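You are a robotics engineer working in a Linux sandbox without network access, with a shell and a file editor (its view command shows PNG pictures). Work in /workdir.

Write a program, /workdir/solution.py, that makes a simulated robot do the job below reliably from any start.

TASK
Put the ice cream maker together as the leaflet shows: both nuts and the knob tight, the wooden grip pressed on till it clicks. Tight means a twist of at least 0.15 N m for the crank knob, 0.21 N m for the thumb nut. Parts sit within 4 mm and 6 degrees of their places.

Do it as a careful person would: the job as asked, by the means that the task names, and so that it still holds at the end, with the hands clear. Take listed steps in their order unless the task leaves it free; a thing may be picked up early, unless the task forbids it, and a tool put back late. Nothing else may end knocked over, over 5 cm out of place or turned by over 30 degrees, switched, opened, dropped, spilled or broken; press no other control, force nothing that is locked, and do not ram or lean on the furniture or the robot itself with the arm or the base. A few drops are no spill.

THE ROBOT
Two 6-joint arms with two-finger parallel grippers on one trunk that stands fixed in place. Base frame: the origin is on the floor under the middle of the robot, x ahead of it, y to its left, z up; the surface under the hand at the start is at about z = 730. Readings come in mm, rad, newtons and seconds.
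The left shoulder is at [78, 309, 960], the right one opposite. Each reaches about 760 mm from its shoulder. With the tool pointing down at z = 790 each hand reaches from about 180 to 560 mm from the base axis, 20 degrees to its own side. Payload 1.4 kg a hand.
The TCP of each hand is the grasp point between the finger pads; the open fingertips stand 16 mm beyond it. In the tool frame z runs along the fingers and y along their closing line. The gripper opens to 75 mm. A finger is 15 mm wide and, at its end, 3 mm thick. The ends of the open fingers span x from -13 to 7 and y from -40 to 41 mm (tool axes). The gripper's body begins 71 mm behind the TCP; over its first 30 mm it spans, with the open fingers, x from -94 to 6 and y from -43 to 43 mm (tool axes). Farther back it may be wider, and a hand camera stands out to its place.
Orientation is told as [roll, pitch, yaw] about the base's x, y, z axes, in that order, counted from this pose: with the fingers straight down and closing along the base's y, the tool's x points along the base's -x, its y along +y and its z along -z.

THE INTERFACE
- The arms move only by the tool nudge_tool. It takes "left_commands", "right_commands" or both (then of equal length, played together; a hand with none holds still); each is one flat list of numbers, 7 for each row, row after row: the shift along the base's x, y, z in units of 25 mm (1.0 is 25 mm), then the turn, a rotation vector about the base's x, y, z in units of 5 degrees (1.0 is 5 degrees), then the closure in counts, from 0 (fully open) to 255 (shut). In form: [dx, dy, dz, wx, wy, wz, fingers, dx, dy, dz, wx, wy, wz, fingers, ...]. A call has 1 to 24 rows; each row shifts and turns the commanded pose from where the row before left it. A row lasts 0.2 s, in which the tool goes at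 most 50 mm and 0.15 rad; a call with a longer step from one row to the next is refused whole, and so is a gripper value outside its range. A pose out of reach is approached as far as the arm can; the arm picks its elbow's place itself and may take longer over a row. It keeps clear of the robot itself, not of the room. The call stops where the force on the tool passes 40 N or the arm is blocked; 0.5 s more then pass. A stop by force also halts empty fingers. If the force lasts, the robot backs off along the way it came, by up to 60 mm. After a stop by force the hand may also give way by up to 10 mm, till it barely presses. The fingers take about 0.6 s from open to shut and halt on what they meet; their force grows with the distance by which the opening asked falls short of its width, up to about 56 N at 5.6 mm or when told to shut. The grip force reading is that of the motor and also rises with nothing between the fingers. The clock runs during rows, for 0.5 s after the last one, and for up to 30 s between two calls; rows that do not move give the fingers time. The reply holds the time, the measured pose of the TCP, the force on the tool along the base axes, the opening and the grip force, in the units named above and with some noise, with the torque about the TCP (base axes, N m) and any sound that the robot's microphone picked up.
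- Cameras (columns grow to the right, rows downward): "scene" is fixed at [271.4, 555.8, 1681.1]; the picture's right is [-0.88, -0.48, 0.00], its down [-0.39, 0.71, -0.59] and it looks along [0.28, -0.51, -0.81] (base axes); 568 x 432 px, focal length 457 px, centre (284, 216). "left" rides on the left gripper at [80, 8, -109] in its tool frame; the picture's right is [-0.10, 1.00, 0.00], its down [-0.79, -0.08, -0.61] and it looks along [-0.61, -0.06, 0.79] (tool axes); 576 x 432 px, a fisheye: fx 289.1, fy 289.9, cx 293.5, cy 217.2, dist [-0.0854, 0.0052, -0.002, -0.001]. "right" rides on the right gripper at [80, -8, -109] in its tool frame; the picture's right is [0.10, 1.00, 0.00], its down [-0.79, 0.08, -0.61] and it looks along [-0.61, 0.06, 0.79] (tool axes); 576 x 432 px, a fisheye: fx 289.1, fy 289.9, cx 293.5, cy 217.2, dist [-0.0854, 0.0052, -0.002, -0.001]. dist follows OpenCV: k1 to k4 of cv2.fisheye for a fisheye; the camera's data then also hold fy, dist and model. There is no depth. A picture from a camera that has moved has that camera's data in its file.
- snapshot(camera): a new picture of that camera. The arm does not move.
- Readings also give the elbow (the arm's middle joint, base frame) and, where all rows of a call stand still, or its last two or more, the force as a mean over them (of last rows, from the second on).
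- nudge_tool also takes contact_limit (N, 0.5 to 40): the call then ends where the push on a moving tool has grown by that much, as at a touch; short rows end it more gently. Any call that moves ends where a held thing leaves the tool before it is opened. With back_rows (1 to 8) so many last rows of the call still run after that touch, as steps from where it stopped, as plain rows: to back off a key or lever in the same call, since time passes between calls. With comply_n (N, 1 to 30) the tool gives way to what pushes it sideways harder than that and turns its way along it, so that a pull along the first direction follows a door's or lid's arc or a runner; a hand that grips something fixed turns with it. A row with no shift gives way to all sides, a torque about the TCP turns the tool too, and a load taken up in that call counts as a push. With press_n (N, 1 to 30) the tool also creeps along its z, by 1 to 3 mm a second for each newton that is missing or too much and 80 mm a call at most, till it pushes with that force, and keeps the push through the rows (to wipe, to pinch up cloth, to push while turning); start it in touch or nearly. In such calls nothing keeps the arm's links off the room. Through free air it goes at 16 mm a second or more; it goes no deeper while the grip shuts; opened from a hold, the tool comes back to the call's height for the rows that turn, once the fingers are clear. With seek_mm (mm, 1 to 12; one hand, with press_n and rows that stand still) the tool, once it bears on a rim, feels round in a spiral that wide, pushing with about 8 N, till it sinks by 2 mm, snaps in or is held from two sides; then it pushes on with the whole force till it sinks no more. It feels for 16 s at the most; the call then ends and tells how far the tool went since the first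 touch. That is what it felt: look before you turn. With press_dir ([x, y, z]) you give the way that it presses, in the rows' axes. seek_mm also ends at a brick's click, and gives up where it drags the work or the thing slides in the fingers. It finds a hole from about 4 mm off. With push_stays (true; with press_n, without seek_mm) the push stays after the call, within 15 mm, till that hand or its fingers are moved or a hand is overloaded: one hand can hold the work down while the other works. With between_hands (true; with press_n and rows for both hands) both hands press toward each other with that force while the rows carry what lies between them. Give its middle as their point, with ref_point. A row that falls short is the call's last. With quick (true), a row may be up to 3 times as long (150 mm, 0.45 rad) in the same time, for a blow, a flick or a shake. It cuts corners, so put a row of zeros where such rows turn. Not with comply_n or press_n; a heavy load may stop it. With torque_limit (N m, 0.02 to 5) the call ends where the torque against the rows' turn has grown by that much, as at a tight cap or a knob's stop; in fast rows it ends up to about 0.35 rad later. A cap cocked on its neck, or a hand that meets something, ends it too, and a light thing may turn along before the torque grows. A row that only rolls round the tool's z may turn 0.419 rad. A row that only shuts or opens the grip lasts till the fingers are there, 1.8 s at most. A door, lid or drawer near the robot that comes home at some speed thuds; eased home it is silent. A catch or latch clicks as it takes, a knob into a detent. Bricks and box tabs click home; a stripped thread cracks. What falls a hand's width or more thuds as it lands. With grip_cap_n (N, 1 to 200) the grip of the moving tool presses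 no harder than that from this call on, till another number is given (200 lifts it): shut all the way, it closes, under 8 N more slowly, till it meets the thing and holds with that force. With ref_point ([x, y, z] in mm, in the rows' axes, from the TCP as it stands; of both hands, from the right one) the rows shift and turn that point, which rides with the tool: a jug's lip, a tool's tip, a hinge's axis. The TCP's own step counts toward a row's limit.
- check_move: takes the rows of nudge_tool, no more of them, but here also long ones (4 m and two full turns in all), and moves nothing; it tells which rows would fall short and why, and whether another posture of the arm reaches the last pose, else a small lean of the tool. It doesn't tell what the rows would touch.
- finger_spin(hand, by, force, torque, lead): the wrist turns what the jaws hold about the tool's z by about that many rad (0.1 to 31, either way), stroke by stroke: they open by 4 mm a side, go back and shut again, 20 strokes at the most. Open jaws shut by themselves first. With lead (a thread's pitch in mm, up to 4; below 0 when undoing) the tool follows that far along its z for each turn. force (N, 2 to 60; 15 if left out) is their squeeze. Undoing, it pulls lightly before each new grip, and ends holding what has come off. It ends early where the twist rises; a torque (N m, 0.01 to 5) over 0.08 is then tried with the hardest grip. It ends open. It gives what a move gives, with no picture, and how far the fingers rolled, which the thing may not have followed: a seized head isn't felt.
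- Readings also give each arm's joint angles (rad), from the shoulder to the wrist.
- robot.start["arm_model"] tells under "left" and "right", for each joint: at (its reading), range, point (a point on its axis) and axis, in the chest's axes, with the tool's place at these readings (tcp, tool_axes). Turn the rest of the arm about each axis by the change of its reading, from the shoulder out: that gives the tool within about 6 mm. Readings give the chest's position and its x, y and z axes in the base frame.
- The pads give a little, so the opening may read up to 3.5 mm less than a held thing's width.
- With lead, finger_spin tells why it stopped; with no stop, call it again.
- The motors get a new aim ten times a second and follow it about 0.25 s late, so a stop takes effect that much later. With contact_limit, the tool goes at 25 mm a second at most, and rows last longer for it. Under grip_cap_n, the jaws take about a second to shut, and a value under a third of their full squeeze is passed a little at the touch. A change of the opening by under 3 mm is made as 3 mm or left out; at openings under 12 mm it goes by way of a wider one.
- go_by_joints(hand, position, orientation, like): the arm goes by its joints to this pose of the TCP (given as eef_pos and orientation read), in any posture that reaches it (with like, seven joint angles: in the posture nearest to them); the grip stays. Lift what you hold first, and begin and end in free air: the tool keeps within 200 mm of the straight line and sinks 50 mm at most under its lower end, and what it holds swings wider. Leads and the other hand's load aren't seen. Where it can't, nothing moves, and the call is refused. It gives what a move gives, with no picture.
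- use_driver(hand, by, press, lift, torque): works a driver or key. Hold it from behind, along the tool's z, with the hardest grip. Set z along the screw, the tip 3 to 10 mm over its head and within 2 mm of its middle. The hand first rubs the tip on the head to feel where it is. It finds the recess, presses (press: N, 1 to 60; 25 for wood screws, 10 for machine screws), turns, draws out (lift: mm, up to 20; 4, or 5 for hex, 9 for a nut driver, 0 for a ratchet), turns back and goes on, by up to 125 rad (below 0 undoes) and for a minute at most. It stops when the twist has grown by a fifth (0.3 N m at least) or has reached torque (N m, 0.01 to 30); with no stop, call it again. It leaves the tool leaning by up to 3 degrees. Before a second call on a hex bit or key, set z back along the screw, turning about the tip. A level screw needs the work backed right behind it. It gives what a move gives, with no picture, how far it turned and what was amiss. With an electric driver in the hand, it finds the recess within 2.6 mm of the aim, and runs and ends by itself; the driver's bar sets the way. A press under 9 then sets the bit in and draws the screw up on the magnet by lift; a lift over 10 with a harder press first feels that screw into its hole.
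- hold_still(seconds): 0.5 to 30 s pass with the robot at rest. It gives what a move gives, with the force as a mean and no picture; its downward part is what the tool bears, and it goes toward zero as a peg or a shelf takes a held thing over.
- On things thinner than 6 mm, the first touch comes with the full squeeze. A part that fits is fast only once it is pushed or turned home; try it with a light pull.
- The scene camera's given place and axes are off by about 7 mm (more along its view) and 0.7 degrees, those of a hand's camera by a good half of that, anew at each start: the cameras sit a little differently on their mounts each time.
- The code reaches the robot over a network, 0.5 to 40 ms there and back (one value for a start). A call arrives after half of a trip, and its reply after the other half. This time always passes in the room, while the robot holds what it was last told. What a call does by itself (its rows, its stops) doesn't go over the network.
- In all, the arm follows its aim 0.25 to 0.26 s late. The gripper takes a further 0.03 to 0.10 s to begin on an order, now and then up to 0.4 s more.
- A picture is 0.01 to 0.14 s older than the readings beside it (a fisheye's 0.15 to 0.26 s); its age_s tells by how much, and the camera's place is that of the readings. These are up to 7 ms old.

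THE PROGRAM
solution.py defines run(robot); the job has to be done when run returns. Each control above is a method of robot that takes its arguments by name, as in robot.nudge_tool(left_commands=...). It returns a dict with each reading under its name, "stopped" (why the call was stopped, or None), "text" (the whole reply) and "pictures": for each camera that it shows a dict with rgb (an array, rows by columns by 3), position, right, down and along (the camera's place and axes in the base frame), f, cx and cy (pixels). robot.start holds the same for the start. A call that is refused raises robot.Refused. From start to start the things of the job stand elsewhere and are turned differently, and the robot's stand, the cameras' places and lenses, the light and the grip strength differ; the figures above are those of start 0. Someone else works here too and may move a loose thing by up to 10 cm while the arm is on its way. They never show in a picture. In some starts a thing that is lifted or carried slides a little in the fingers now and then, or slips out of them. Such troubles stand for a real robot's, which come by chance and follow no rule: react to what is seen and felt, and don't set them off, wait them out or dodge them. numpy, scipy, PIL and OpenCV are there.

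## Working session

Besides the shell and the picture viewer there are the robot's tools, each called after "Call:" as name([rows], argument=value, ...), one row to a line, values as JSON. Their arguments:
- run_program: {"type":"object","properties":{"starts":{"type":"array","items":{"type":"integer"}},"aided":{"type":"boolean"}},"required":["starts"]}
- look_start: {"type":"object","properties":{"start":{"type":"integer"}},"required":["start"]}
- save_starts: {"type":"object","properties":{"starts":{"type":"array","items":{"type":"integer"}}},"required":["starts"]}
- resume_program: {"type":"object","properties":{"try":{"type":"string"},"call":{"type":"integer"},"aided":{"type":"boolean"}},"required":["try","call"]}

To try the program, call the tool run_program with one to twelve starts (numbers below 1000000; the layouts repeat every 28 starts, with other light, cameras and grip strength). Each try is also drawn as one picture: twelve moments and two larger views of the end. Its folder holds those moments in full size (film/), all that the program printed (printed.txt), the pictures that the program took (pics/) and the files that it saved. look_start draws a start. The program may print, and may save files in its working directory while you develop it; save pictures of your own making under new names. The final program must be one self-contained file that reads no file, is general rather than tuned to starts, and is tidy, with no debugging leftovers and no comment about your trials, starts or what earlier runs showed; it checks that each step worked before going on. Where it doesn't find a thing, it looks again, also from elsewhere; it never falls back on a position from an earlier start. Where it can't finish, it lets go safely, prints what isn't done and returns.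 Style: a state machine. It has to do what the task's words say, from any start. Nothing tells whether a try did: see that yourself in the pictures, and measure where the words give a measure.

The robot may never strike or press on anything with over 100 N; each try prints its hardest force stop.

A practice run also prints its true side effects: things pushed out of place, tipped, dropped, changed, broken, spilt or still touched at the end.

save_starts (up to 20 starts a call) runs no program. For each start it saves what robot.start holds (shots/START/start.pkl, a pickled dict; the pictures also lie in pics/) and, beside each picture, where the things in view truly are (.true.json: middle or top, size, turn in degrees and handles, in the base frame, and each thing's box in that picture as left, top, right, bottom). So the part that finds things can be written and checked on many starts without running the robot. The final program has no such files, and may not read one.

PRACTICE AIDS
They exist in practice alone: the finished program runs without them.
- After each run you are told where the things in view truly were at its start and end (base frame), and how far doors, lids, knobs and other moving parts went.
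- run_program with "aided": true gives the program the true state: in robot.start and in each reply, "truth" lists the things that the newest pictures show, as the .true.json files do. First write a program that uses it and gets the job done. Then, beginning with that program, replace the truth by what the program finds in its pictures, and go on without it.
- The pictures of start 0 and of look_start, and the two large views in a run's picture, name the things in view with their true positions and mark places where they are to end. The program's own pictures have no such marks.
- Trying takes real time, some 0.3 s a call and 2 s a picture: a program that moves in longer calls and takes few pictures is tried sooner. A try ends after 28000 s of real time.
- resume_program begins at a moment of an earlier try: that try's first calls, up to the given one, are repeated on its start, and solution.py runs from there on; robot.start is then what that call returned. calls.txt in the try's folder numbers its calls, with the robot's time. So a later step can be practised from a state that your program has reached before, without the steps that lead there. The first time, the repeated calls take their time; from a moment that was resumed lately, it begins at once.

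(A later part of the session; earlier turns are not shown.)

```bash
cd /workdir && cat dev/src/10_geometry.py dev/src/25_shapes.py
```

```text
"""Puts the ice cream maker together as its leaflet shows.

The arms first calibrate themselves from the pictures of their hand cameras.
A state machine then fits one part after another. Each part is found in the
pictures, measured again in the fingers and checked in its place.

Units are mm, rad, N and s. A pose is a 4 x 4 matrix in the base frame.
"""
import itertools
from copy import copy
from dataclasses import dataclass, field, replace
from enum import Enum, auto
from functools import cached_property, lru_cache

import cv2
import numpy as np
from scipy import ndimage, sparse
from scipy.linalg import block_diag
from scipy.sparse.csgraph import connected_components
from scipy.spatial import cKDTree
from scipy.spatial.transform import Rotation

TABLE = 730.0
UP = np.array([0.0, 0.0, 1.0])
DEG = np.pi / 180


class Setback(Exception):
    """A step did not work out."""


# ---------------------------------------------------------------- geometry

def vec(*values):
    return np.array(values, float)


def length(v):
    return np.linalg.norm(v, axis=-1)


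def unit(v):
    return v / np.maximum(length(v), 1e-9)[..., None]


def wrap(angle, period=2 * np.pi):
    return (angle + period / 2) % period - period / 2


def heading(angle):
    return vec(np.cos(angle), np.sin(angle), 0)


def bearing(v):
    return np.arctan2(v[1], v[0])


def rot_x(a):
    c, s = np.cos(a), np.sin(a)
    return np.array([[1, 0, 0], [0, c, -s], [0, s, c]])


def rot_y(a):
    c, s = np.cos(a), np.sin(a)
    return np.array([[c, 0, s], [0, 1, 0], [-s, 0, c]])


def rot_z(a):
    c, s = np.cos(a), np.sin(a)
    return np.array([[c, -s, 0], [s, c, 0], [0, 0, 1]])


def rot(rotation_vector):
    return cv2.Rodrigues(np.array(rotation_vector, float))[0]


def rotation_vector(matrix):
    return Rotation.from_matrix(matrix).as_rotvec()


def skew(v):
    """The matrices of the cross product with v."""
    return np.cross(np.eye(3), v[..., None, :])


def pose(position=(0, 0, 0), rotation=np.eye(3)):
    T = np.eye(4)
    T[:3, :3], T[:3, 3] = rotation, position
    return T


def inverse(T):
    return pose(-T[:3, 3] @ T[:3, :3], T[:3, :3].T)


def apply(T, points):
    return np.asarray(points, float) @ T[:3, :3].T + T[:3, 3]


def moved(T, shift=(0, 0, 0), turn=(0, 0, 0)):
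    """T shifted, and turned about its own origin, in the base's axes."""
    return pose(T[:3, 3] + shift, rot(turn) @ T[:3, :3])


def raised(T, height):
    return moved(T, UP * height)


def spun(T, centre, angle):
    """T turned about the upright line through the centre."""
    return upright(centre, angle) @ pose(-centre) @ T


def between(a, b, share):
    shift, turn = difference(b, a)
    return moved(a, share * shift, share * turn)


def difference(goal, now):
    """The shift and the turn that bring the pose now to the goal."""
    return goal[:3, 3] - now[:3, 3], rotation_vector(goal[:3, :3] @ now[:3, :3].T)


def upright(position, yaw=0.0):
    return pose(position, rot_z(yaw))


def yaw_of(T):
    return bearing(T[:3, 0])


def levelled(T):
    return upright(T[:3, 3], yaw_of(T))


def tilt_of(T):
    return np.arccos(np.clip(T[2, 2], -1, 1))


def apart(a, b):
    """The level distance between two poses."""
    return length(a[:2, 3] - b[:2, 3])


FINGERS_DOWN = np.diag([-1.0, 1.0, -1.0])


def tool_axes(yaw, lean=0.0):
    """Fingers that point down and lean towards yaw, closing across it."""
    return rot_z(yaw) @ rot_y(-lean) @ FINGERS_DOWN


# -------------------------------------------------------------- kinematics

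JOINT_LOW = vec(-2.583, -1.536, 0.035, -1.536, 0.035, -2.059)
JOINT_HIGH = vec(3.019, 2.059, 3.054, 1.536, 3.107, 2.059)
UPPER_ARM, WRIST_LINK = 264.0, 74.0
FOREARM = vec(-60, 0, 245)
WRIST_TO_TCP = vec(44, 0, 166.3)


def arm_base(side):
    return vec(60, 300 * side, 960)


def chain(side, q):
    """The tool's pose, a point on each joint's axis, and these axes."""
    base, turret = arm_base(side), rot_z(-side * q[0])
    shoulder = base + 20 * turret[:, 0]
    elbow = shoulder + UPPER_ARM * (turret @ rot_y(q[1]))[:, 2]
    wrist = elbow + turret @ rot_y(q[1] + q[2]) @ FOREARM
    link = turret @ rot_y(q[1] + q[2] + q[3])
    centre = wrist + WRIST_LINK * link[:, 2]
    hand = link @ rot_x(-side * (q[4] - np.pi / 2)) @ rot_z(-side * q[5])
    points = np.array([base, shoulder, elbow, wrist, centre, centre])
    axes = np.array([-side * UP, *[turret[:, 1]] * 3, -side * link[:, 0], -side * hand[:, 2]])
    return pose(centre + hand @ WRIST_TO_TCP, hand), points, axes


def forward(side, q):
    return chain(side, q)[0]


def inverse_kinematics(side, T):
    """The joint angles with the elbow up, or None beyond the arm's length."""
    centre = apply(T, -WRIST_TO_TCP) - arm_base(side)
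    azimuth = bearing(centre)
    hand = rot_z(-azimuth) @ T[:3, :3]
    pitch = np.arctan2(hand[0, 2], hand[2, 2]) % (2 * np.pi)
    swing = -np.arcsin(np.clip(hand[1, 2], -1, 1))
    roll = bearing((rot_x(-swing) @ rot_y(-pitch) @ hand)[:, 0])
    out = np.hypot(*centre[:2]) - 20 - WRIST_LINK * np.sin(pitch)
    up = centre[2] - WRIST_LINK * np.cos(pitch)
    fore = np.hypot(FOREARM[0], FOREARM[2])
    cosine = (out ** 2 + up ** 2 - UPPER_ARM ** 2 - fore ** 2) / (2 * UPPER_ARM * fore)
    if abs(cosine) > 1:
        return None
    bend = np.arccos(cosine)
    shoulder = np.arctan2(out, up) - np.arctan2(fore * np.sin(bend), UPPER_ARM + fore * cosine)
    elbow = bend + np.arctan2(-FOREARM[0], FOREARM[2])
    return vec(-side * azimuth, shoulder, elbow, pitch - shoulder - elbow,
               np.pi / 2 - side * swing, -side * roll)


def jacobian(side, q, point):
    """The shift of a point on the hand, and its turn, for each joint."""
    _, points, axes = chain(side, q)
    return np.vstack([np.cross(axes, point - points).T, axes.T])


def sag(side, q, lag=np.zeros(6)):
    """How far the links stand from the motors by flex and by the gears' play."""
    T, points, axes = chain(side, q)
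    centres = np.array([points[1], *(points[1:4] + points[2:5]) / 2, points[4],
                        apply(T, (-44, 0, -100))])
    weights = 9.81e-3 * vec(0, 1.2, 1.0, 0.4, 0.35, 0.7)
    carried = np.cumsum(weights[::-1])[::-1]
    lever = np.cumsum((weights[:, None] * centres)[::-1], 0)[::-1] - carried[:, None] * points
    torque = lever[:, 0] * axes[:, 1] - lever[:, 1] * axes[:, 0]
    loaded = np.tanh(torque / 0.05)
    return DEG * (vec(0, 0.04, 0, 0.37, 0.7, 0) * torque + vec(0, 0, 0, 0.15, 0.11, 0) * loaded
                  + vec(0.16, 0, 0, 0.14, 0.08, 0.07) * np.tanh(lag / 0.003) * (1 - loaded ** 2))


def nominal_mount(side):
    """The hand camera's pose in the tool frame: x right, y down, z along."""
    along = unit(vec(-0.6082, -0.0597 * side, 0.7914))
    down = unit(np.cross(along, vec(-0.0976 * side, 0.9952, 0)))
    return pose((80.1, 7.85 * side, -109.3), np.column_stack([np.cross(down, along), down, along]))


# ------------------------------------------------------------------ shapes

FINGER_SECTIONS = [(15.7, -5.8, 0, 2.85), (-10.7, -29.5, 0.9, 7.45),
                   (-49.2, -62, 3.25, 23.4), (-66, -90, 4, 23.5)]
PALM = Mesh(box((-94, 7), (-62, 62), (-80, -58)), box((-72, -14), (-30, 30), (-150, -80)))


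@lru_cache(None)
def fingers(opening):
    return Mesh(*[loft([rectangle((back, 6), side * (opening / 2 + vec(inner, outer)), z)
                        for z, back, inner, outer in FINGER_SECTIONS]) for side in (1, -1)])


def ring(*profile, **options):
    return lathe(*profile, hollow=True, **options)


def square(half, z):
    return rectangle((-half, half), (-half, half), z)


@dataclass(eq=False)
class Shape:
    """A kind of part, with its underside at z = 0.

    It looks the same after a turn by period, or after any turn if that is 0.
    It is searched for by its outline at the height level, and by its tint
    against the table: redness, blueness and brightness. On the table it lies
    in the pose rest.
    """
    name: str
    mesh: Mesh
    period: float
    level: float
    tint: tuple
    rest: np.ndarray = field(default_factory=pose)


STUD_X, CRANK_PIN_X = 108.0, 72.3

TUB = Shape("tub", Mesh(
    ring((85.1, 0), (95, 149.3), (83.2, 149.3), (73.8, 11.2), (73.8, 0), sides=18, phase=0),
    ring((66.4, 11.2), (66.4, 33.2), (61, 33.2), (51.1, 19), (51.1, 11.2), sides=24),
    lathe((74, 0), (74, 11), sides=18, phase=0),
    *around(2, loft([rectangle((93.6, x), (-17.35, 17.35), z)
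                     for x, z in ((100.6, 128.4), (100.6, 171.7), (123.8, 171.7), (123.8, 180))]),
            lathe((4, 180), (4, 199.8), (2.8, 201), sides=16, x=STUD_X))), np.pi, 180, (-0.3, -0.15, -0.6))
CAN = Shape("can", Mesh(lathe((50, 0), (50, 145), (47.9, 145), (47.9, 2))), 0, 145, (0, 0, -0.5))
DASHER = Shape("dasher", Mesh(
    lathe((9.6, 0), (9.6, 14.3), (6.8, 14.3), (6.8, 202.4), sides=20),
    loft([square(4.4, 202.4), square(4.4, 211.8), square(3.2, 215)]),
    lathe((2.7, 215), (2.7, 224), sides=12),
    *around(4, box((6, 44.1), (-2.6, 2.6), (0, 5.3)), box((6, 44.1), (-2.6, 2.6), (105.2, 110.1))),
    *around(2, box((32.6, 44.1), (-2.55, 2.55), (5.3, 105.2)),
            box((-1.2, 1.2), (20.1, 29.85), (5.3, 105.2)))), np.pi, 110, (0, 0, -0.3))
LID = Shape("lid", Mesh(ring((54, 0), (54, 11.8), (16, 11.8), (16, 28), (7.5, 28), (7.5, 0))),
            0, 13, (0, 0, 0))
FRAME = Shape("top frame", Mesh(
    ring((17.9, 9.4), (17.9, 24.5), (15, 27.7), (7.7, 27.7), (7.7, 9.4), sides=24),
    box((-123.9, 123.9), (-17.9, 17.9), (0, 9.4)),
    *around(2, loft([rectangle((17.5, x), (-2.8, 2.8), z) for x, z in ((80, 9.4), (17.6, 21.3))]),
            lathe((4.8, 9.3), (4.8, 9.5), sides=16, x=STUD_X))), np.pi, 9, (-0.35, -0.15, -0.6))
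NUT = Shape("thumb nut", Mesh(ring((7.9, 0), (7.9, 5.2), (13.86, 5.2), (13.86, 14), (3.9, 14), (3.9, 0),
                                   sides=24)), 0, 13, (0.2, -0.7, -0.3))
BUSHING = Shape("bushing", Mesh(ring((15.04, 0), (15.04, 8.9), (7.2, 8.9), (7.2, 0), sides=24)),
                0, 9, (0, -0.05, 0.3))
CRANK = Shape("crank", Mesh(
    loft([square(11.45, 0), square(11.45, 11), square(4.8, 11), square(4.8, 0)], hollow=True),
    box((11.45, 81.6), (-7.5, 7.5), (0, 8.7)),
    lathe((3.9, 8.7), (3.9, 34.2), (2.6, 35.5), sides=12, x=CRANK_PIN_X)), 2 * np.pi, 9, (0.65, 0, -0.8))
KNOB = Shape("knob", Mesh(lathe((11.8, 0), (11.8, 14), (7.9, 19), sides=24)), 0, 13, (0, 0, -1.3))
GRIP = Shape("wooden grip", Mesh(lathe((4.5, 28), (4.5, 0), (11, 0), (11, 28), (13, 40), (11, 49), (6.5, 52),
                                       sides=24)), 2 * np.pi, 13, (0.2, -0.3, -0.1),
             pose((-26, 0, 11), rot_y(87 * DEG)))
TABLE_TOP = Shape("table", Mesh(box((-347, 347), (-598, 598), (-1, 0))), np.pi, 0, (0, 0, 0))
```

```bash
cd /workdir && cat dev/src/60_arms.py dev/src/70_world.py
```

```text
# -------------------------------------------------------------------- arms

ROW_SHIFT, ROW_TURN = 45.0, 0.14
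STRAIGHT_ELBOW = np.arctan2(-FOREARM[0], FOREARM[2])
STIFFNESS = vec(80, 80, 80, 10, 10, 6.5) * 1000
FRICTION = vec(0.25, 0.8, 0.5, 0.55, 0.5, 0.3) * DEG


class Arm:
    """One arm. Poses and joints are true ones; aim and motors are the motors' angles."""

    def __init__(self, rig, name, side):
        self.rig, self.name, self.side = rig, name, side
        self.offsets, self.mount = np.zeros(6), nominal_mount(side)
        self.closure, self.trim = 0, np.zeros(6)
        self.take_readings()
        self.aim = self.motors

    def take_readings(self):
        """Takes the joint readings, made finer with the reading of the tool's pose."""
        q, position, angles, self.opening, self.force, self.torque = (
            np.array(self.rig.readings[f"{self.name}_{key}"], float) for key in
            ("joint angles", "eef_pos", "orientation", "gripper_width", "ft_force", "torque"))
        q, self.opening = np.delete(q, 2), float(self.opening)
        T = pose(position, Rotation.from_euler("xyz", angles).as_matrix() @ FINGERS_DOWN)
        weights = vec(5, 5, 5, 1000, 1000, 1000)
        J = weights[:, None] * jacobian(self.side, q, position)
        miss = weights * np.concatenate(difference(T, forward(self.side, q)))
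        self.motors = q + np.linalg.solve(J.T @ J + 1e6 * np.eye(6), J.T @ miss)

    @property
    def joints(self):
        q = self.motors + self.offsets
        return q + sag(self.side, q, self.motors - self.aim)

    @property
    def pose(self):
        return self.pose_at(self.joints)

    def pose_at(self, q):
        return self.rig.stand @ forward(self.side, q)

    @property
    def twist(self):
        """The clockwise torque of the last joint, in N mm."""
        return -self.side * STIFFNESS[5] * (self.aim - self.motors)[5]

    def leeway(self, q):
        """How far these angles are from the joints' ends and from a straight elbow."""
        motors = q - self.offsets
        return min(*motors - JOINT_LOW, *JOINT_HIGH - motors, motors[2] - STRAIGHT_ELBOW - 10 * DEG)

    def angles_for(self, T, leeway=0.0):
        """The joint angles for this pose of the tool, or None if it is out of reach."""
        q = inverse_kinematics(self.side, inverse(self.rig.stand) @ T)
        return q if q is not None and self.leeway(q) >= leeway else None

    def within_reach(self, T):
        """The tool's pose, leaning outward a little if the arm cannot reach it otherwise."""
        axis = unit(np.cross(T[:3, 3] - arm_base(self.side), UP))
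        leaning = (moved(T, turn=axis * lean * DEG) for lean in range(0, 13, 2))
        return next((other for other in leaning if self.angles_for(other, 3 * DEG) is not None), T)

    def motors_for(self, goal):
        """The motors' angles for true joint angles or for a pose of the tool."""
        q = goal if goal.ndim == 1 else self.angles_for(goal)
        if q is None:
            raise Setback(f"a pose is out of the {self.name} arm's reach")
        return q - self.offsets - sag(self.side, q)

    def rows(self, aims):
        poses = [forward(self.side, q) for q in (self.aim, *aims)]
        steps = [difference(b, a) for a, b in zip(poses, poses[1:])]
        return [float(v) for shift, turn in steps for v in (*shift / 25, *turn / (5 * DEG), self.closure)]

    def send(self, aims, **options):
        """Takes the motors through these angles, one in each row."""
        for start in range(0, len(aims), 24):
            batch = aims[start:start + 24]
            stopped = self.rig.call("nudge_tool", **{f"{self.name}_commands": self.rows(batch)}, **options)
            self.aim = self.motors if stopped else batch[-1]
            if stopped:
                raise Setback(f"the {self.name} arm was stopped: {stopped}")

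    def paced(self, aims, speed):
        """Rows along a line through these angles that start and end gently."""
        aims = np.array([self.aim, *aims])
        aims = np.vstack([aims[:1], *[np.linspace(a, b, 5)[1:] for a, b in zip(aims, aims[1:])]])
        poses = [forward(self.side, q) for q in aims]
        steps = [difference(b, a) for a, b in zip(poses, poses[1:])]
        spans = np.cumsum([0] + [max(length(s) / ROW_SHIFT, length(t) / ROW_TURN, 1e-6) for s, t in steps])
        count = int(spans[-1] / speed) + 3
        paces = np.minimum(np.minimum(np.arange(1, count + 1), np.arange(count, 0, -1)), 2.5)
        at = np.cumsum(paces) / paces.sum() * spans[-1]
        return list(np.column_stack([np.interp(at, spans, column) for column in aims.T]))

    def swing(self, *path, speed=1.0):
        """Goes by the joints through these true angles."""
        self.send(self.paced([self.motors_for(q) + self.trim for q in path], speed))

    def aims_along(self, *poses):
        """Aims along straight lines of the tool, each ahead of its joint by the friction."""
        start = self.pose
        path, slack = [self.motors], self.motors - self.motors_for(self.joints)
        for a, b in zip((start, *poses), poses):
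            shift, turn = difference(b, a)
            count = int(max(length(shift) / 8, length(turn) / 0.05)) + 1
            path += [self.motors_for(between(a, b, k / count)) + slack for k in range(1, count + 1)]
        path = np.array(path)
        ahead = np.tanh((path[1:] - path[np.maximum(np.arange(len(path) - 1) - 1, 0)]) / (0.15 * DEG))
        return path[1:] + self.trim + FRICTION * ahead

    def glide(self, *poses, speed=0.25, lead=0.0):
        """Takes the tool along straight lines through these poses."""
        self.send(self.paced(self.aims_along(*poses) + lead, speed))

    def push(self, force):
        """Adds this force to what the tool bears on."""
        self.send(self.paced([self.aim + self.give(force)], 0.25))

    def relax(self):
        """Stops pushing."""
        self.trim = np.zeros(6)
        self.send(self.paced([self.motors], 0.25))

    def settle(self, T, within, tries=4, speed=0.25):
        """Takes the tool to this pose through free air, and corrects till it is this near."""
        for _ in range(tries):
            self.glide(T, speed=speed)
            self.trim = np.clip(self.trim + 0.5 * (self.angles_for(T, -1) - self.joints), -4 * DEG, 4 * DEG)
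            shift, turn = difference(T, self.pose)
            if length(shift * (1, 1, 0.6)) < within and length(turn) < within * 0.7 * DEG:
                return

    def give(self, force=(0, 0, 0), torque=(0, 0, 0), at=None):
        """How far the aim has to lead the motors for this force and torque (N mm) at a point."""
        point = apply(inverse(self.rig.stand), self.pose[:3, 3] if at is None else at)
        return jacobian(self.side, self.joints, point).T @ np.r_[force, torque] / STIFFNESS

    def ask_width(self, width):
        """The fingers go to this width with the next rows."""
        self.closure = float(np.clip(255 * (1 - width / 75), 0, 255))

    def grip(self, width, force=200.0):
        """Opens to this width, or shuts with this force."""
        self.ask_width(width)
        self.send([self.aim] * 2, grip_cap_n=force)

    def look(self):
        self.rig.call("hold_still", seconds=0.5)
        shot = self.rig.robot.snapshot(camera=self.name)["pictures"][self.name]
        return Picture(shot["rgb"], Lens(shot), self.side, self.joints, self.opening,
                       self.pose, self.pose @ self.mount)


class Rig:
    """The robot with its newest readings. Its stand levels the base frame with the table."""

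    def __init__(self, robot):
        self.robot, self.readings, self.stand = robot, robot.start, pose()
        self.arms = [Arm(self, "left", 1), Arm(self, "right", -1)]

    def other(self, arm):
        return self.arms[arm is self.arms[0]]

    def call(self, control, **arguments):
        try:
            self.readings = getattr(self.robot, control)(**arguments)
        except self.robot.Refused as refusal:
            raise Setback(f"{control} was refused: {refusal}") from None
        for arm in self.arms:
            arm.take_readings()
        return self.readings["stopped"]


# ------------------------------------------------------------------- world

@dataclass(eq=False)
class Part:
    """A part and its pose in the frame of its carrier: a hand, another part or none."""
    shape: Shape
    local: np.ndarray
    carrier: object = None
    fitted: bool = False
    lost: bool = False

    @property
    def pose(self):
        return self.local if self.carrier is None else self.carrier.pose @ self.local

    def put(self, T, carrier):
        self.carrier = carrier
        self.local = T if carrier is None else inverse(carrier.pose) @ T

    @property
    def skin(self):
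        return apply(self.pose, self.shape.mesh.skin(4))


def balls(points, radius):
    return np.column_stack([points, np.full(len(points), radius)])


@lru_cache(None)
def hand_balls(opening):
    """The hand, its camera and its wrist as balls in the tool frame."""
    return np.vstack([balls(fingers(opening).skin(6), 4), balls(PALM.skin(14), 10),
                      [(80, 0, -112, 30), (45, 0, -110, 25), (15, 0, -100, 25), (-44, 0, -166, 48)]])


def arm_balls(arm, q, on_hand):
    """The arm at these angles as balls, with those that its hand bears."""
    T, points, _ = chain(arm.side, q)
    links = np.vstack([np.linspace(points[2], points[3], 5), points[3:5].mean(0)])
    links = apply(arm.rig.stand, np.vstack([apply(T, on_hand[:, :3]), links]))
    return np.column_stack([links, np.r_[on_hand[:, 3], [48] * 6]])


SHELL = unit(np.array([way for way in itertools.product((-1.0, 0, 1), repeat=3) if any(way)]))


def skin_of(body):
    """Points on the surface of these balls."""
    big = body[body[:, 3] > 10]
    return np.vstack([body[:, :3], (big[:, None, :3] + big[:, None, 3:] * SHELL).reshape(-1, 3)])


def arm_skin(arm, q):
    return skin_of(arm_balls(arm, q, hand_balls(round(arm.opening))))


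class Space:
    """The room that one arm has to move in, with its fingers and its load."""

    def __init__(self, arm, points, opening, load=None):
        self.arm, self.tree = arm, cKDTree(points, balanced_tree=False)
        self.on_hand = hand_balls(round(opening))
        if load is not None:
            self.on_hand = np.vstack([self.on_hand, balls(apply(load.local, load.shape.mesh.skin(9)), 4)])

    def clearance(self, q):
        """The gap to the nearest thing. Fingers and load may come down to the table."""
        body = arm_balls(self.arm, q, self.on_hand)
        gaps = body[:, 2] - TABLE
        gaps[(body[:, 3] < 5) & (gaps > 2)] += 20
        for chosen, reach in ((body[:, 3] <= 10, 42), (body[:, 3] > 10, 80)):
            distances = self.tree.query(body[chosen, :3], distance_upper_bound=reach)[0]
            gaps[chosen] = np.minimum(gaps[chosen], distances)
        return min((gaps - body[:, 3]).min(), 32)

    def station(self, choices):
        """Of these rows of tool poses, the one that suits the arm best: its cost and its index."""
        ranked, best = [], (np.inf, None)
        for index, poses in enumerate(choices):
            angles = list(itertools.takewhile(lambda q: q is not None, (
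                self.arm.angles_for(T, 2 * DEG) for T in poses)))
            if len(angles) == len(poses):
                tight = max(0, 1 - min(map(self.arm.leeway, angles)) / (14 * DEG))
                ranked.append((2 * tight ** 2 + 0.2 * angles[0][5] ** 2, index, angles))
        for cost, index, angles in sorted(ranked):
            if cost >= best[0]:
                break
            gap = min(map(self.clearance, angles))
            if gap > 0:
                best = min(best, (cost + 3 * max(0, 1 - gap / 15) ** 2, index))
        return best

    def is_free(self, a, b, margin, floor):
        count = int(abs(b - a) @ vec(500, 500, 450, 280, 200, 130) / 22) + 1
        steps = b + np.random.default_rng(0).permutation(count)[:, None] / count * (a - b)
        return all(self.clearance(q) >= margin and self.lowest(q) > floor for q in steps)

    def lowest(self, q):
        return apply(self.arm.pose_at(q), self.on_hand[:, :3])[:, 2].min()

    def path(self, goal, margin=24):
        """Joint angles that lead to the goal by way of a pose above each end, clear of everything."""
        arm, start, chance = self.arm, self.arm.joints, np.random.default_rng(1)
        floor = min(TABLE + 40, self.lowest(start) - 3, self.lowest(goal) - 3)
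        top = max(arm.pose[2, 3], arm.pose_at(goal)[2, 3])

        def above(q, size):
            T = arm.pose_at(q)
            shift = chance.normal(0, 70 * size, 3) + 60 * size * unit(arm_base(arm.side) - T[:3, 3])
            shift[2] = max(0, (top - T[2, 3]) * chance.uniform(0, 2) + chance.uniform(-40, 120) * size)
            shift[2] = min(shift[2], top + 120 * size - T[2, 3]) * (size > 0)
            via = arm.angles_for(arm.within_reach(moved(T, shift)))
            if via is None or self.clearance(via) < margin:
                return None
            return via if self.is_free(q, via, min(margin, self.clearance(q) - 3), floor) else None

        firsts, lasts = [], []
        for size in np.linspace(0, 1, 150) ** 0.7:
            for end, vias, others in ((start, firsts, lasts), (goal, lasts, firsts)):
                via = above(end, size)
                if via is None:
                    continue
                vias.append(via)
                for other in others[:-7:-1] + others[:1]:
                    if self.is_free(via, other, margin, floor):
                        return [via, other, goal] if vias is firsts else [other, via, goal]
        raise Setback(f"the {arm.name} arm finds no free way")


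class World:
    """What is known of the table, the parts and the other things in the room."""

    def __init__(self, rig):
        self.rig, self.parts = rig, []
        self.table, self.clutter = None, np.zeros((0, 3))

    def part(self, shape):
        return next(part for part in self.parts if part.shape is shape)

    def load_of(self, arm):
        return next((part for part in self.parts if part.carrier is arm), None)

    def scenery(self, *but):
        return [(part.shape.mesh, part.pose) for part in self.parts if part not in but]

    def loose(self):
        return [part for part in self.parts if part.carrier is None and part.shape is not TUB]

    def assembly(self):
        return [part for part in self.parts if part.carrier is self.part(TUB) or part.shape is TUB]

    def without(self, parts):
        """The world as it would be without these parts."""
        world, parts = copy(self), list(parts)
        world.parts = [part for part in self.parts if part not in parts]
        return world

    def obstacles(self, *but):
        points = [part.skin for part in self.parts if part not in but]
        return np.vstack([*points, skin_of(balls(self.clutter, 35))])

    def space(self, arm, opening, but=(), more=()):
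        """The room for this arm and its load among the things, and among more points."""
        load = self.load_of(arm)
        return Space(arm, np.vstack([self.obstacles(load, *but), *more]), opening, None if load in but else load)

    def on_table(self, points):
        """How far these points lie within the table's edge."""
        inside = TABLE_TOP.mesh.vertices.max(0) - abs(apply(inverse(self.table), points))
        return inside[..., :2].min(-1)

    def level(self, plane, pictures):
        """Changes the base frame so that this pose's plane becomes the table top."""
        change = upright((*plane[:2, 3], TABLE), yaw_of(plane)) @ inverse(plane)
        self.rig.stand = change @ self.rig.stand
        self.table, self.clutter = change @ self.table, apply(change, self.clutter)
        for picture in pictures:
            picture.tool, picture.camera = change @ picture.tool, change @ picture.camera
        for part in self.parts:
            part.local = change @ part.local

    def find_table(self, pictures):
        _, T = next(Overview(pictures, [], (-150, -900), (1400, 1100), 8).candidates(TABLE_TOP, 1))
        result = fit(TABLE_TOP.mesh, T, spread(6, 6, 1, 0.7), pictures)
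        if result.support < 0.25:
            raise Setback("the table is not found")
        self.table = result.pose
        self.level(self.table, pictures)

    def find_parts(self, shapes, pictures):
        """Adds a part for each of these shapes that the pictures show."""
        corners = apply(self.table, TABLE_TOP.mesh.vertices)[:, :2]
        overview = Overview(pictures, [], np.maximum(corners.min(0), (100, -750)), np.minimum(corners.max(0), (950, 850)))
        for shape in shapes:
            result = overview.find(shape, self.scenery(), spread(2.5, 2.5, 0.3, 4),
                                   [part.pose[:3, 3] for part in self.parts])
            if result:
                self.parts.append(Part(shape, result.pose))

    def level_on_parts(self, pictures):
        """Takes the plane that the parts stand on for the table top."""
        feet = np.array([(part.pose @ inverse(part.shape.rest))[:3, 3] for part in self.parts])
        middle = feet.mean(0)
        level, height = (feet - middle)[:, :2], (feet - middle)[:, 2]
        slope = np.linalg.solve(level.T @ level + 200 ** 2 * np.eye(2), level.T @ height)
        self.level(pose(middle, rot((slope[1], -slope[0], 0))), pictures)
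        over = self.clutter[(self.clutter[:, 2] > TABLE + 15) & (length(self.clutter - middle) < 1200)]
        self.clutter = over[cKDTree(np.vstack([part.skin for part in self.parts])).query(over)[0] > 25]
```

```bash
cd /workdir && cat dev/src/72_handling.py dev/src/75_plans.py
```

```text
# ---------------------------------------------------------------- handling

FINGERTIP = FINGER_SECTIONS[0][0]


@dataclass(eq=False)
class Grasp:
    """A pose of the tool in a part's frame, and the part's width there."""
    tool: np.ndarray
    width: float
    cost: float

    @property
    def opening(self):
        return min(self.width + 28, 75)


def pinch(point, depth, yaw, lean):
    """The tool's pose with its fingertips this far past the point."""
    return pose(point, tool_axes(yaw * DEG, lean * DEG)) @ pose((0, 0, depth - FINGERTIP))


def pinches(width, point, depth, leans, yaws=(0,), frame=pose(), cost=0.0):
    """Grasps at a point with each of these leans and yaws, the first ones at the least cost."""
    return [Grasp(frame @ pinch(point, depth - abs(lean) / 20, yaw, lean), width,
                  cost + rank / len(leans) + abs(wrap(yaw, 180)) / 100)
            for rank, lean in enumerate(leans) for yaw in yaws]


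def turns(T, period):
    """The pose after each turn about its z by this period, or by small steps if that is 0."""
    return [T @ pose(rotation=rot_z(angle)) for angle in np.arange(0, 6.28, period or 15 * DEG)]


@dataclass(eq=False)
class Handling:
    """How a shape is taken, and where it goes.

    The grasps hold after each turn by grasp_period too; the spare ones only serve to
    move the part on the table. The seat is a place in the host's frame, and the part
    fits there after each turn by seat_period. It goes down to it by travel, from as far
    aside as catch and as far askew as spin. A light push leaves it at stop over the seat,
    give or take slack. A threaded part is then screwed on till it bears the twist, in N mm.
    """
    grasps: list
    grasp_period: float
    force: float
    host: Shape
    seat: tuple
    seat_period: float
    travel: float
    catch: float
    spin: float = 0.0
    stop: float = 0.0
    slack: float = 2.5
    twist: float = 0.0
    lift: float = 45.0
    spares: tuple = ()


HANDLING = {
    CAN: Handling(
        [grasp for y in (49, -49) for grasp in pinches(3, (0, y, 131), 9, (20, 30, 10, 45, 0, 60))],
        0, force=60, host=TUB, seat=(0, 0, 12), seat_period=0, travel=140, catch=3),
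    DASHER: Handling(
        pinches(13.6, (0, 0, 178), 12, (30, 20, 45, 60, 75)),
        0, force=50, host=CAN, seat=(0, 0, 4), seat_period=0, travel=141, catch=2, lift=70),
    LID: Handling(
        pinches(32, (0, 0, 21), 7, (20, 30, 10, 40, 0)),
        0, force=50, host=CAN, seat=(0, 0, 137), seat_period=0, travel=91, catch=1.4),
    FRAME: Handling(
        pinches(35.8, (0, 0, 18), 7, (20, 10, 30, 0, 40), (0, 18, -18, 36, -36)),
        np.pi, force=55, host=TUB, seat=(0, 0, 181), seat_period=np.pi, travel=59, catch=1.4, spin=0.6 * DEG),
    NUT: Handling(
        pinches(27.7, (0, 0, 9.5), 6, (0, 10, 20, 30, 40)),
        0, force=35, host=TUB, seat=(STUD_X, 0, 190.4), seat_period=0, travel=10.6, catch=1.3,
        stop=8.2, slack=0.8, twist=360),
    BUSHING: Handling(
        pinches(30, (0, 0, 6), 4, (10, 20, 0, 30, 40)),
        0, force=35, host=DASHER, seat=(0, 0, 192.7), seat_period=0, travel=31.3, catch=1),
    CRANK: Handling(
        pinches(22.9, (0, 0, 7), 5, (10, 20, 0, 30, 40), (0, 180)),
        2 * np.pi, force=50, host=DASHER, seat=(0, 0, 202.4), seat_period=np.pi / 2, travel=21.6, catch=1.3,
        spin=6 * DEG, lift=55, spares=pinches(7.8, (CRANK_PIN_X, 0, 24), 9, (20, 40), range(0, 360, 30), cost=2)),
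    KNOB: Handling(
        pinches(23.6, (0, 0, 8.5), 6.5, (0, 10, 20, 30, 40)),
        0, force=35, host=DASHER, seat=(0, 0, 213.4), seat_period=0, travel=10.6, catch=1.2,
        stop=8.2, slack=0.8, twist=280),
    GRIP: Handling(
        pinches(22, (-2, 0, 12), 8, (0, -10, 10, 25, 40), (0, 180), inverse(GRIP.rest)),
        2 * np.pi, force=45, host=CRANK, seat=(CRANK_PIN_X, 0, 8.7), seat_period=0, travel=26.8, catch=1.8,
        stop=4, slack=6, spares=pinches(52, (0, 0, 11), 8, (20, 30, 40), (90, -90), inverse(GRIP.rest), cost=2)),
}
TUB_GRASPS = [Grasp(turned @ pose((0, 87.7, 149.3), rot_x(-3.8 * DEG)) @ pinch((0, 0, 0), 20 + lean / 6, yaw, lean),
                    11.6, lean / 40)
              for lean in (0, 15, 30, 45, 60) for yaw in (0, 180) for turned in turns(pose(), 20 * DEG)]
PIN_GRASPS = [pinch((CRANK_PIN_X, 0, 22), 8, 180 + yaw, lean) for yaw in range(-60, 61, 10) for lean in (90, 98)]
HEAD_PUSHES = [[turned @ pinch((0, 0, 52), 0, 0, lean) for turned in turns(pose(), 0)] for lean in (0, 10, 20, 30)]


# ------------------------------------------------------------------- plans

@dataclass
class Transfer:
    """An arm takes a part with the tool at pick, and lets go of it with the tool at drop."""
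    part: Part
    arm: Arm
    grasp: Grasp
    pick: np.ndarray
    drop: np.ndarray
    seats: bool = False

    @property
    def end(self):
        return self.drop @ inverse(self.pick) @ self.part.pose


@dataclass
class Site:
    """A pose of the tub at which the arm can screw on the nuts and the knob."""
    arm: Arm
    pose: np.ndarray
    reached: bool = False


def seats_of(world, part, site):
    """The places where the part belongs. The crank is to point at the hand that will hold it."""
    handling = HANDLING[part.shape]
    host = world.part(handling.host).pose
    if part.shape is NUT:
        seats = [levelled(turned @ pose(handling.seat)) for turned in turns(host, np.pi)]
        others = [other for other in world.assembly() if other.shape is NUT and other is not part]
        return [seat for seat in seats if all(apart(seat, other.pose) > 50 for other in others)]
    seat = levelled(host @ pose(handling.seat))
    if part.shape is CRANK:
        wanted = bearing(arm_base(-site.arm.side) - seat[:3, 3])
        return [upright(seat[:3, 3], wanted + wrap(yaw_of(seat) - wanted, handling.seat_period))]
    return [seat]


def table_stations(arm, handling, tool):
    return [raised(tool, handling.lift), raised(tool, 4)]


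def seat_stations(arm, handling, tool):
    low = raised(tool, handling.stop + 1)
    poses = [raised(tool, handling.travel + 4), raised(low, 3), arm.within_reach(raised(tool, handling.travel + 25))]
    if handling.twist:
        poses += [spun(low, low[:3, 3], -angle * DEG) for angle in (45, 90, 135)]
    return poses


def holds(world, part, poses, stations, among, narrower=0):
    """For each (arm, grasp) that suits the part in one of these poses: the cost and the tool's pose."""
    handling, found = HANDLING[part.shape], {}
    space = lru_cache(None)(lambda arm, opening: world.space(arm, opening, but=[part]))
    for arm, grasp in among:
        tools = [T @ grasp.tool for T in poses]
        tools = [tool for tool in tools if arm.angles_for(tool) is not None]
        if tools:
            cost, index = space(arm, grasp.opening - narrower).station([stations(arm, handling, tool) for tool in tools])
            if index is not None:
                found[arm, grasp] = cost + grasp.cost, tools[index]
    return found


def picks_at(world, part, T, among=None):
    handling = HANDLING[part.shape]
    among = itertools.product(world.rig.arms, [*handling.grasps, *handling.spares]) if among is None else among
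    return holds(world, part, turns(T, handling.grasp_period), table_stations, among)


def seating_holds(part, site, arms):
    handling = HANDLING[part.shape]
    return [(site.arm, handling.grasps[0])] if handling.twist else list(itertools.product(arms, handling.grasps))


def seatings(world, part, site):
    """The holds with which the part can be set in its place."""
    period = 2 * np.pi if part.shape is CRANK else HANDLING[part.shape].seat_period
    poses = [turned for seat in seats_of(world, part, site) for turned in turns(seat, period)]
    return holds(world, part, poses, seat_stations, seating_holds(part, site, world.rig.arms), narrower=16)


def cheapest(part, picks, drops, seats=False):
    key = min((key for key in picks if key in drops), key=lambda key: picks[key][0] + drops[key][0], default=None)
    return key and Transfer(part, *key, picks[key][1], drops[key][1], seats)


def intrudes(points, zone, margin=28):
    """Whether a thing with these points comes near the zone."""
    return np.isfinite(zone.query(points, distance_upper_bound=margin)[0]).any(-1)


APRON = Mesh(lathe((145, 0), (145, 10)))


def tubs_way(world, site):
    """The zone that the tub passes on its way to the site, with room for the hands there."""
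    way = [between(world.part(TUB).pose, site.pose, share) for share in np.linspace(0, 1, 12)]
    return cKDTree(np.vstack([apply(site.pose, APRON.skin(20)), *[apply(T, TUB.mesh.skin(20)) for T in way]]))


def free_spots(world, part, zone, arms):
    """Poses of the part on free table outside the zone and within these arms' reach, the handiest first."""
    shape, handling = part.shape, HANDLING[part.shape]
    yaws = np.arange(0, handling.grasp_period - 0.01, 30 * DEG) if handling.grasp_period else [yaw_of(part.pose)]
    spots = np.array([lying(shape, upright((x, y, 0), yaw))
                      for x in range(140, 680, 20) for y in range(-760, 761, 20) for yaw in yaws])
    radii = np.array([length(spots[:, :2, 3] - arm_base(arm.side)[:2]) for arm in arms]).min(0)
    keep = (radii > 200) & (radii < 620) & (world.on_table(spots[:, :3, 3]) > 35)
    spots, radii = spots[keep], radii[keep]
    skin = shape.mesh.skin(12)
    points = skin[::len(skin) // 60 + 1] @ spots[:, :3, :3].transpose(0, 2, 1) + spots[:, None, :3, 3]
    gaps = cKDTree(world.obstacles(part)[::3, :2]).query(points[..., :2], distance_upper_bound=70)[0].min(1)
    edges = world.on_table(points).min(1)
    costs = (length(spots[:, :2, 3] - part.pose[:2, 3]) / 300 + np.maximum(radii - 400, 0) / 80
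             + np.maximum(70 - gaps, 0) / 20 + np.maximum(70 - edges, 0) / 40)
    keep = (gaps > 28) & (edges > 20) & ~intrudes(points, zone, 50)
    return spots[keep][costs[keep].argsort()]


def plan_moving(world, part, zone, picks, wanted):
    """The transfer by one of the picks to a free spot outside the zone, and a wanted pick from there."""
    period = HANDLING[part.shape].grasp_period or 45 * DEG

    def reaching(keys, spot):
        return [(arm, grasp) for arm, grasp in keys
                if any(arm.angles_for(turned @ grasp.tool, 2 * DEG) is not None for turned in turns(spot, period))]

    spots = free_spots(world, part, zone, {arm for arm, _ in wanted}) if picks and wanted else []
    tried = (spot for spot in spots[:4000] if reaching(wanted, spot) and reaching(picks, spot))
    for spot in itertools.islice(tried, 150):
        drops = picks_at(world, part, spot, picks)
        onward = drops and picks_at(world, part, spot, wanted)
        if onward:
            return [cheapest(part, picks, drops), cheapest(part, onward, onward)]
    return None


def first_step(world, site, part, plan, zone, patience=2):
    """The first transfer of the plan for a part, or one that takes a hindering part out of its way."""
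    transfers = plan(world)
    if transfers or not patience:
        return transfers and transfers[0]
    transfers = plan(world.without(other for other in world.loose() if other is not part))
    if not transfers:
        return None
    needed = [skin_of(arm_balls(step.arm, step.arm.angles_for(tool), hand_balls(round(step.grasp.opening))))
              for step in transfers for tool in (step.pick, step.drop)]
    needed = cKDTree(np.vstack([*needed, apply(transfers[0].end, part.shape.mesh.skin(12))]))
    hindering = [other for other in world.loose() if other is not part and intrudes(other.skin, needed)]
    return plan_clearing(world, site, hindering, cKDTree(np.vstack([zone.data, needed.data])), patience - 1)


def plan_clearing(world, site, parts, zone, patience=2):
    """A transfer towards taking these parts out of the zone, best to where they can be fitted from."""
    def plan(world):
        picks = picks_at(world, part, part.pose)
        arms = world.rig.arms if part.shape in (CRANK, GRIP) else [site.arm]
        return (plan_moving(world, part, zone, picks, seating_holds(part, site, arms))
                or plan_moving(world, part, zone, picks, picks))

    for depth, part in itertools.product(range(patience + 1), parts):
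        transfer = first_step(world, site, part, plan, zone, depth)
        if transfer:
            return transfer
    return None


def plan_fitting(world, site, part):
    """The next transfer towards fitting the part."""
    def plan(world):
        picks, drops = picks_at(world, part, part.pose), seatings(world, part, site)
        direct = cheapest(part, picks, drops, seats=True)
        return [direct] if direct else plan_moving(world, part, zone, picks, drops)

    zone = cKDTree(world.part(TUB).skin)
    return first_step(world, site, part, plan, zone)


def is_workable(world, site, leeway):
    """Whether the site's arm can turn the nuts and the knob there, and the other can reach the crank."""
    arm, centre = site.arm, site.pose[:3, 3]
    for x, height in ((0, 256), (STUD_X, 220), (-STUD_X, 220)):
        point = apply(site.pose, (x, 0, height))
        outward = bearing(point - arm_base(arm.side))
        if any(arm.angles_for(pose(point, tool_axes(outward + roll * DEG)), leeway) is None for roll in (-50, 0, 50)):
            return False
    across = bearing(centre - arm_base(-arm.side))
    holder = pose(centre + 240 * UP - 45 * heading(across), tool_axes(across, np.pi / 2))
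    return world.rig.other(arm).angles_for(holder, 5 * DEG + leeway) is not None


def site_as_it_stands(world):
    """The tub's present place as a site, or None if it will not do."""
    sites = [Site(arm, world.part(TUB).pose, reached=True) for arm in world.rig.arms]
    return next((site for site in sites
                 if is_workable(world, site, 1.5 * DEG) and world.on_table(site.pose[:3, 3]) > 55), None)


def choose_site(world):
    """The place for the tub that takes the least clearing, dragging and handing over."""
    tub, best = world.part(TUB).pose, (np.inf, None)
    skins = [part.skin[::5] for part in world.loose()]
    for arm, radius, angle in itertools.product(world.rig.arms, range(270, 350, 10), np.arange(-60, 61, 4) * DEG):
        centre = arm_base(arm.side) * (1, 1, 0) + TABLE * UP + radius * heading(angle)
        turn = wrap(angle + np.pi / 2 - yaw_of(tub), np.pi)
        site = Site(arm, upright(centre, yaw_of(tub) + turn))
        if world.on_table(centre) < 78 or not is_workable(world, site, 5 * DEG):
            continue
        way = tubs_way(world, site)
        cost = (sum(intrudes(skin, way) for skin in skins) + 5 * intrudes(world.clutter, way)
                + apart(tub, site.pose) / 120 + max(0, 110 - world.on_table(centre)) / 40
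                + apart(site.pose, pose(arm_base(-arm.side))) / 100)
        best = min(best, (cost, site), key=lambda choice: choice[0])
    if best[1] is None:
        raise Setback("no place is found for the tub")
    return best[1]


def plan_drag(world, site):
    """The hold on the tub's wall that takes it farthest towards the site, in a list."""
    tub, best = world.part(TUB), (-np.inf, None)
    way = [between(tub.pose, site.pose, share) for share in np.linspace(0, 1, 9)]
    for arm in world.rig.arms:
        at_tub = world.space(arm, TUB_GRASPS[0].opening)
        on_way = world.space(arm, TUB_GRASPS[0].width, but=world.assembly())
        for grasp in TUB_GRASPS:
            pick = tub.pose @ grasp.tool
            angles = list(itertools.takewhile(lambda q: q is not None, (
                arm.angles_for(T @ grasp.tool, 4 * DEG) for T in way)))
            leading = unit((pick - tub.pose)[:2, 3]) @ unit((site.pose - tub.pose)[:2, 3])
            bonus = 1.5 * leading - grasp.cost
            if len(angles) < 3 or len(angles) + bonus <= best[0]:
                continue
            count = len(list(itertools.takewhile(lambda q: on_way.clearance(q) > 20, angles)))
            merit = count + bonus - at_tub.station([[raised(pick, 50), pick]])[0] / 2
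            if count >= 3 and merit > best[0]:
                best = merit, [Transfer(tub, arm, grasp, pick, way[count - 1] @ grasp.tool)]
    return best[1]


def plan_bringing_tub(world, site):
    """The next transfer towards having the tub at the site."""
    zone = tubs_way(world, site)
    in_the_way = [part for part in world.loose() if intrudes(part.skin, zone)]
    if in_the_way:
        return plan_clearing(world, site, in_the_way, zone)
    return first_step(world, site, world.part(TUB), lambda world: plan_drag(world, site), zone)
```

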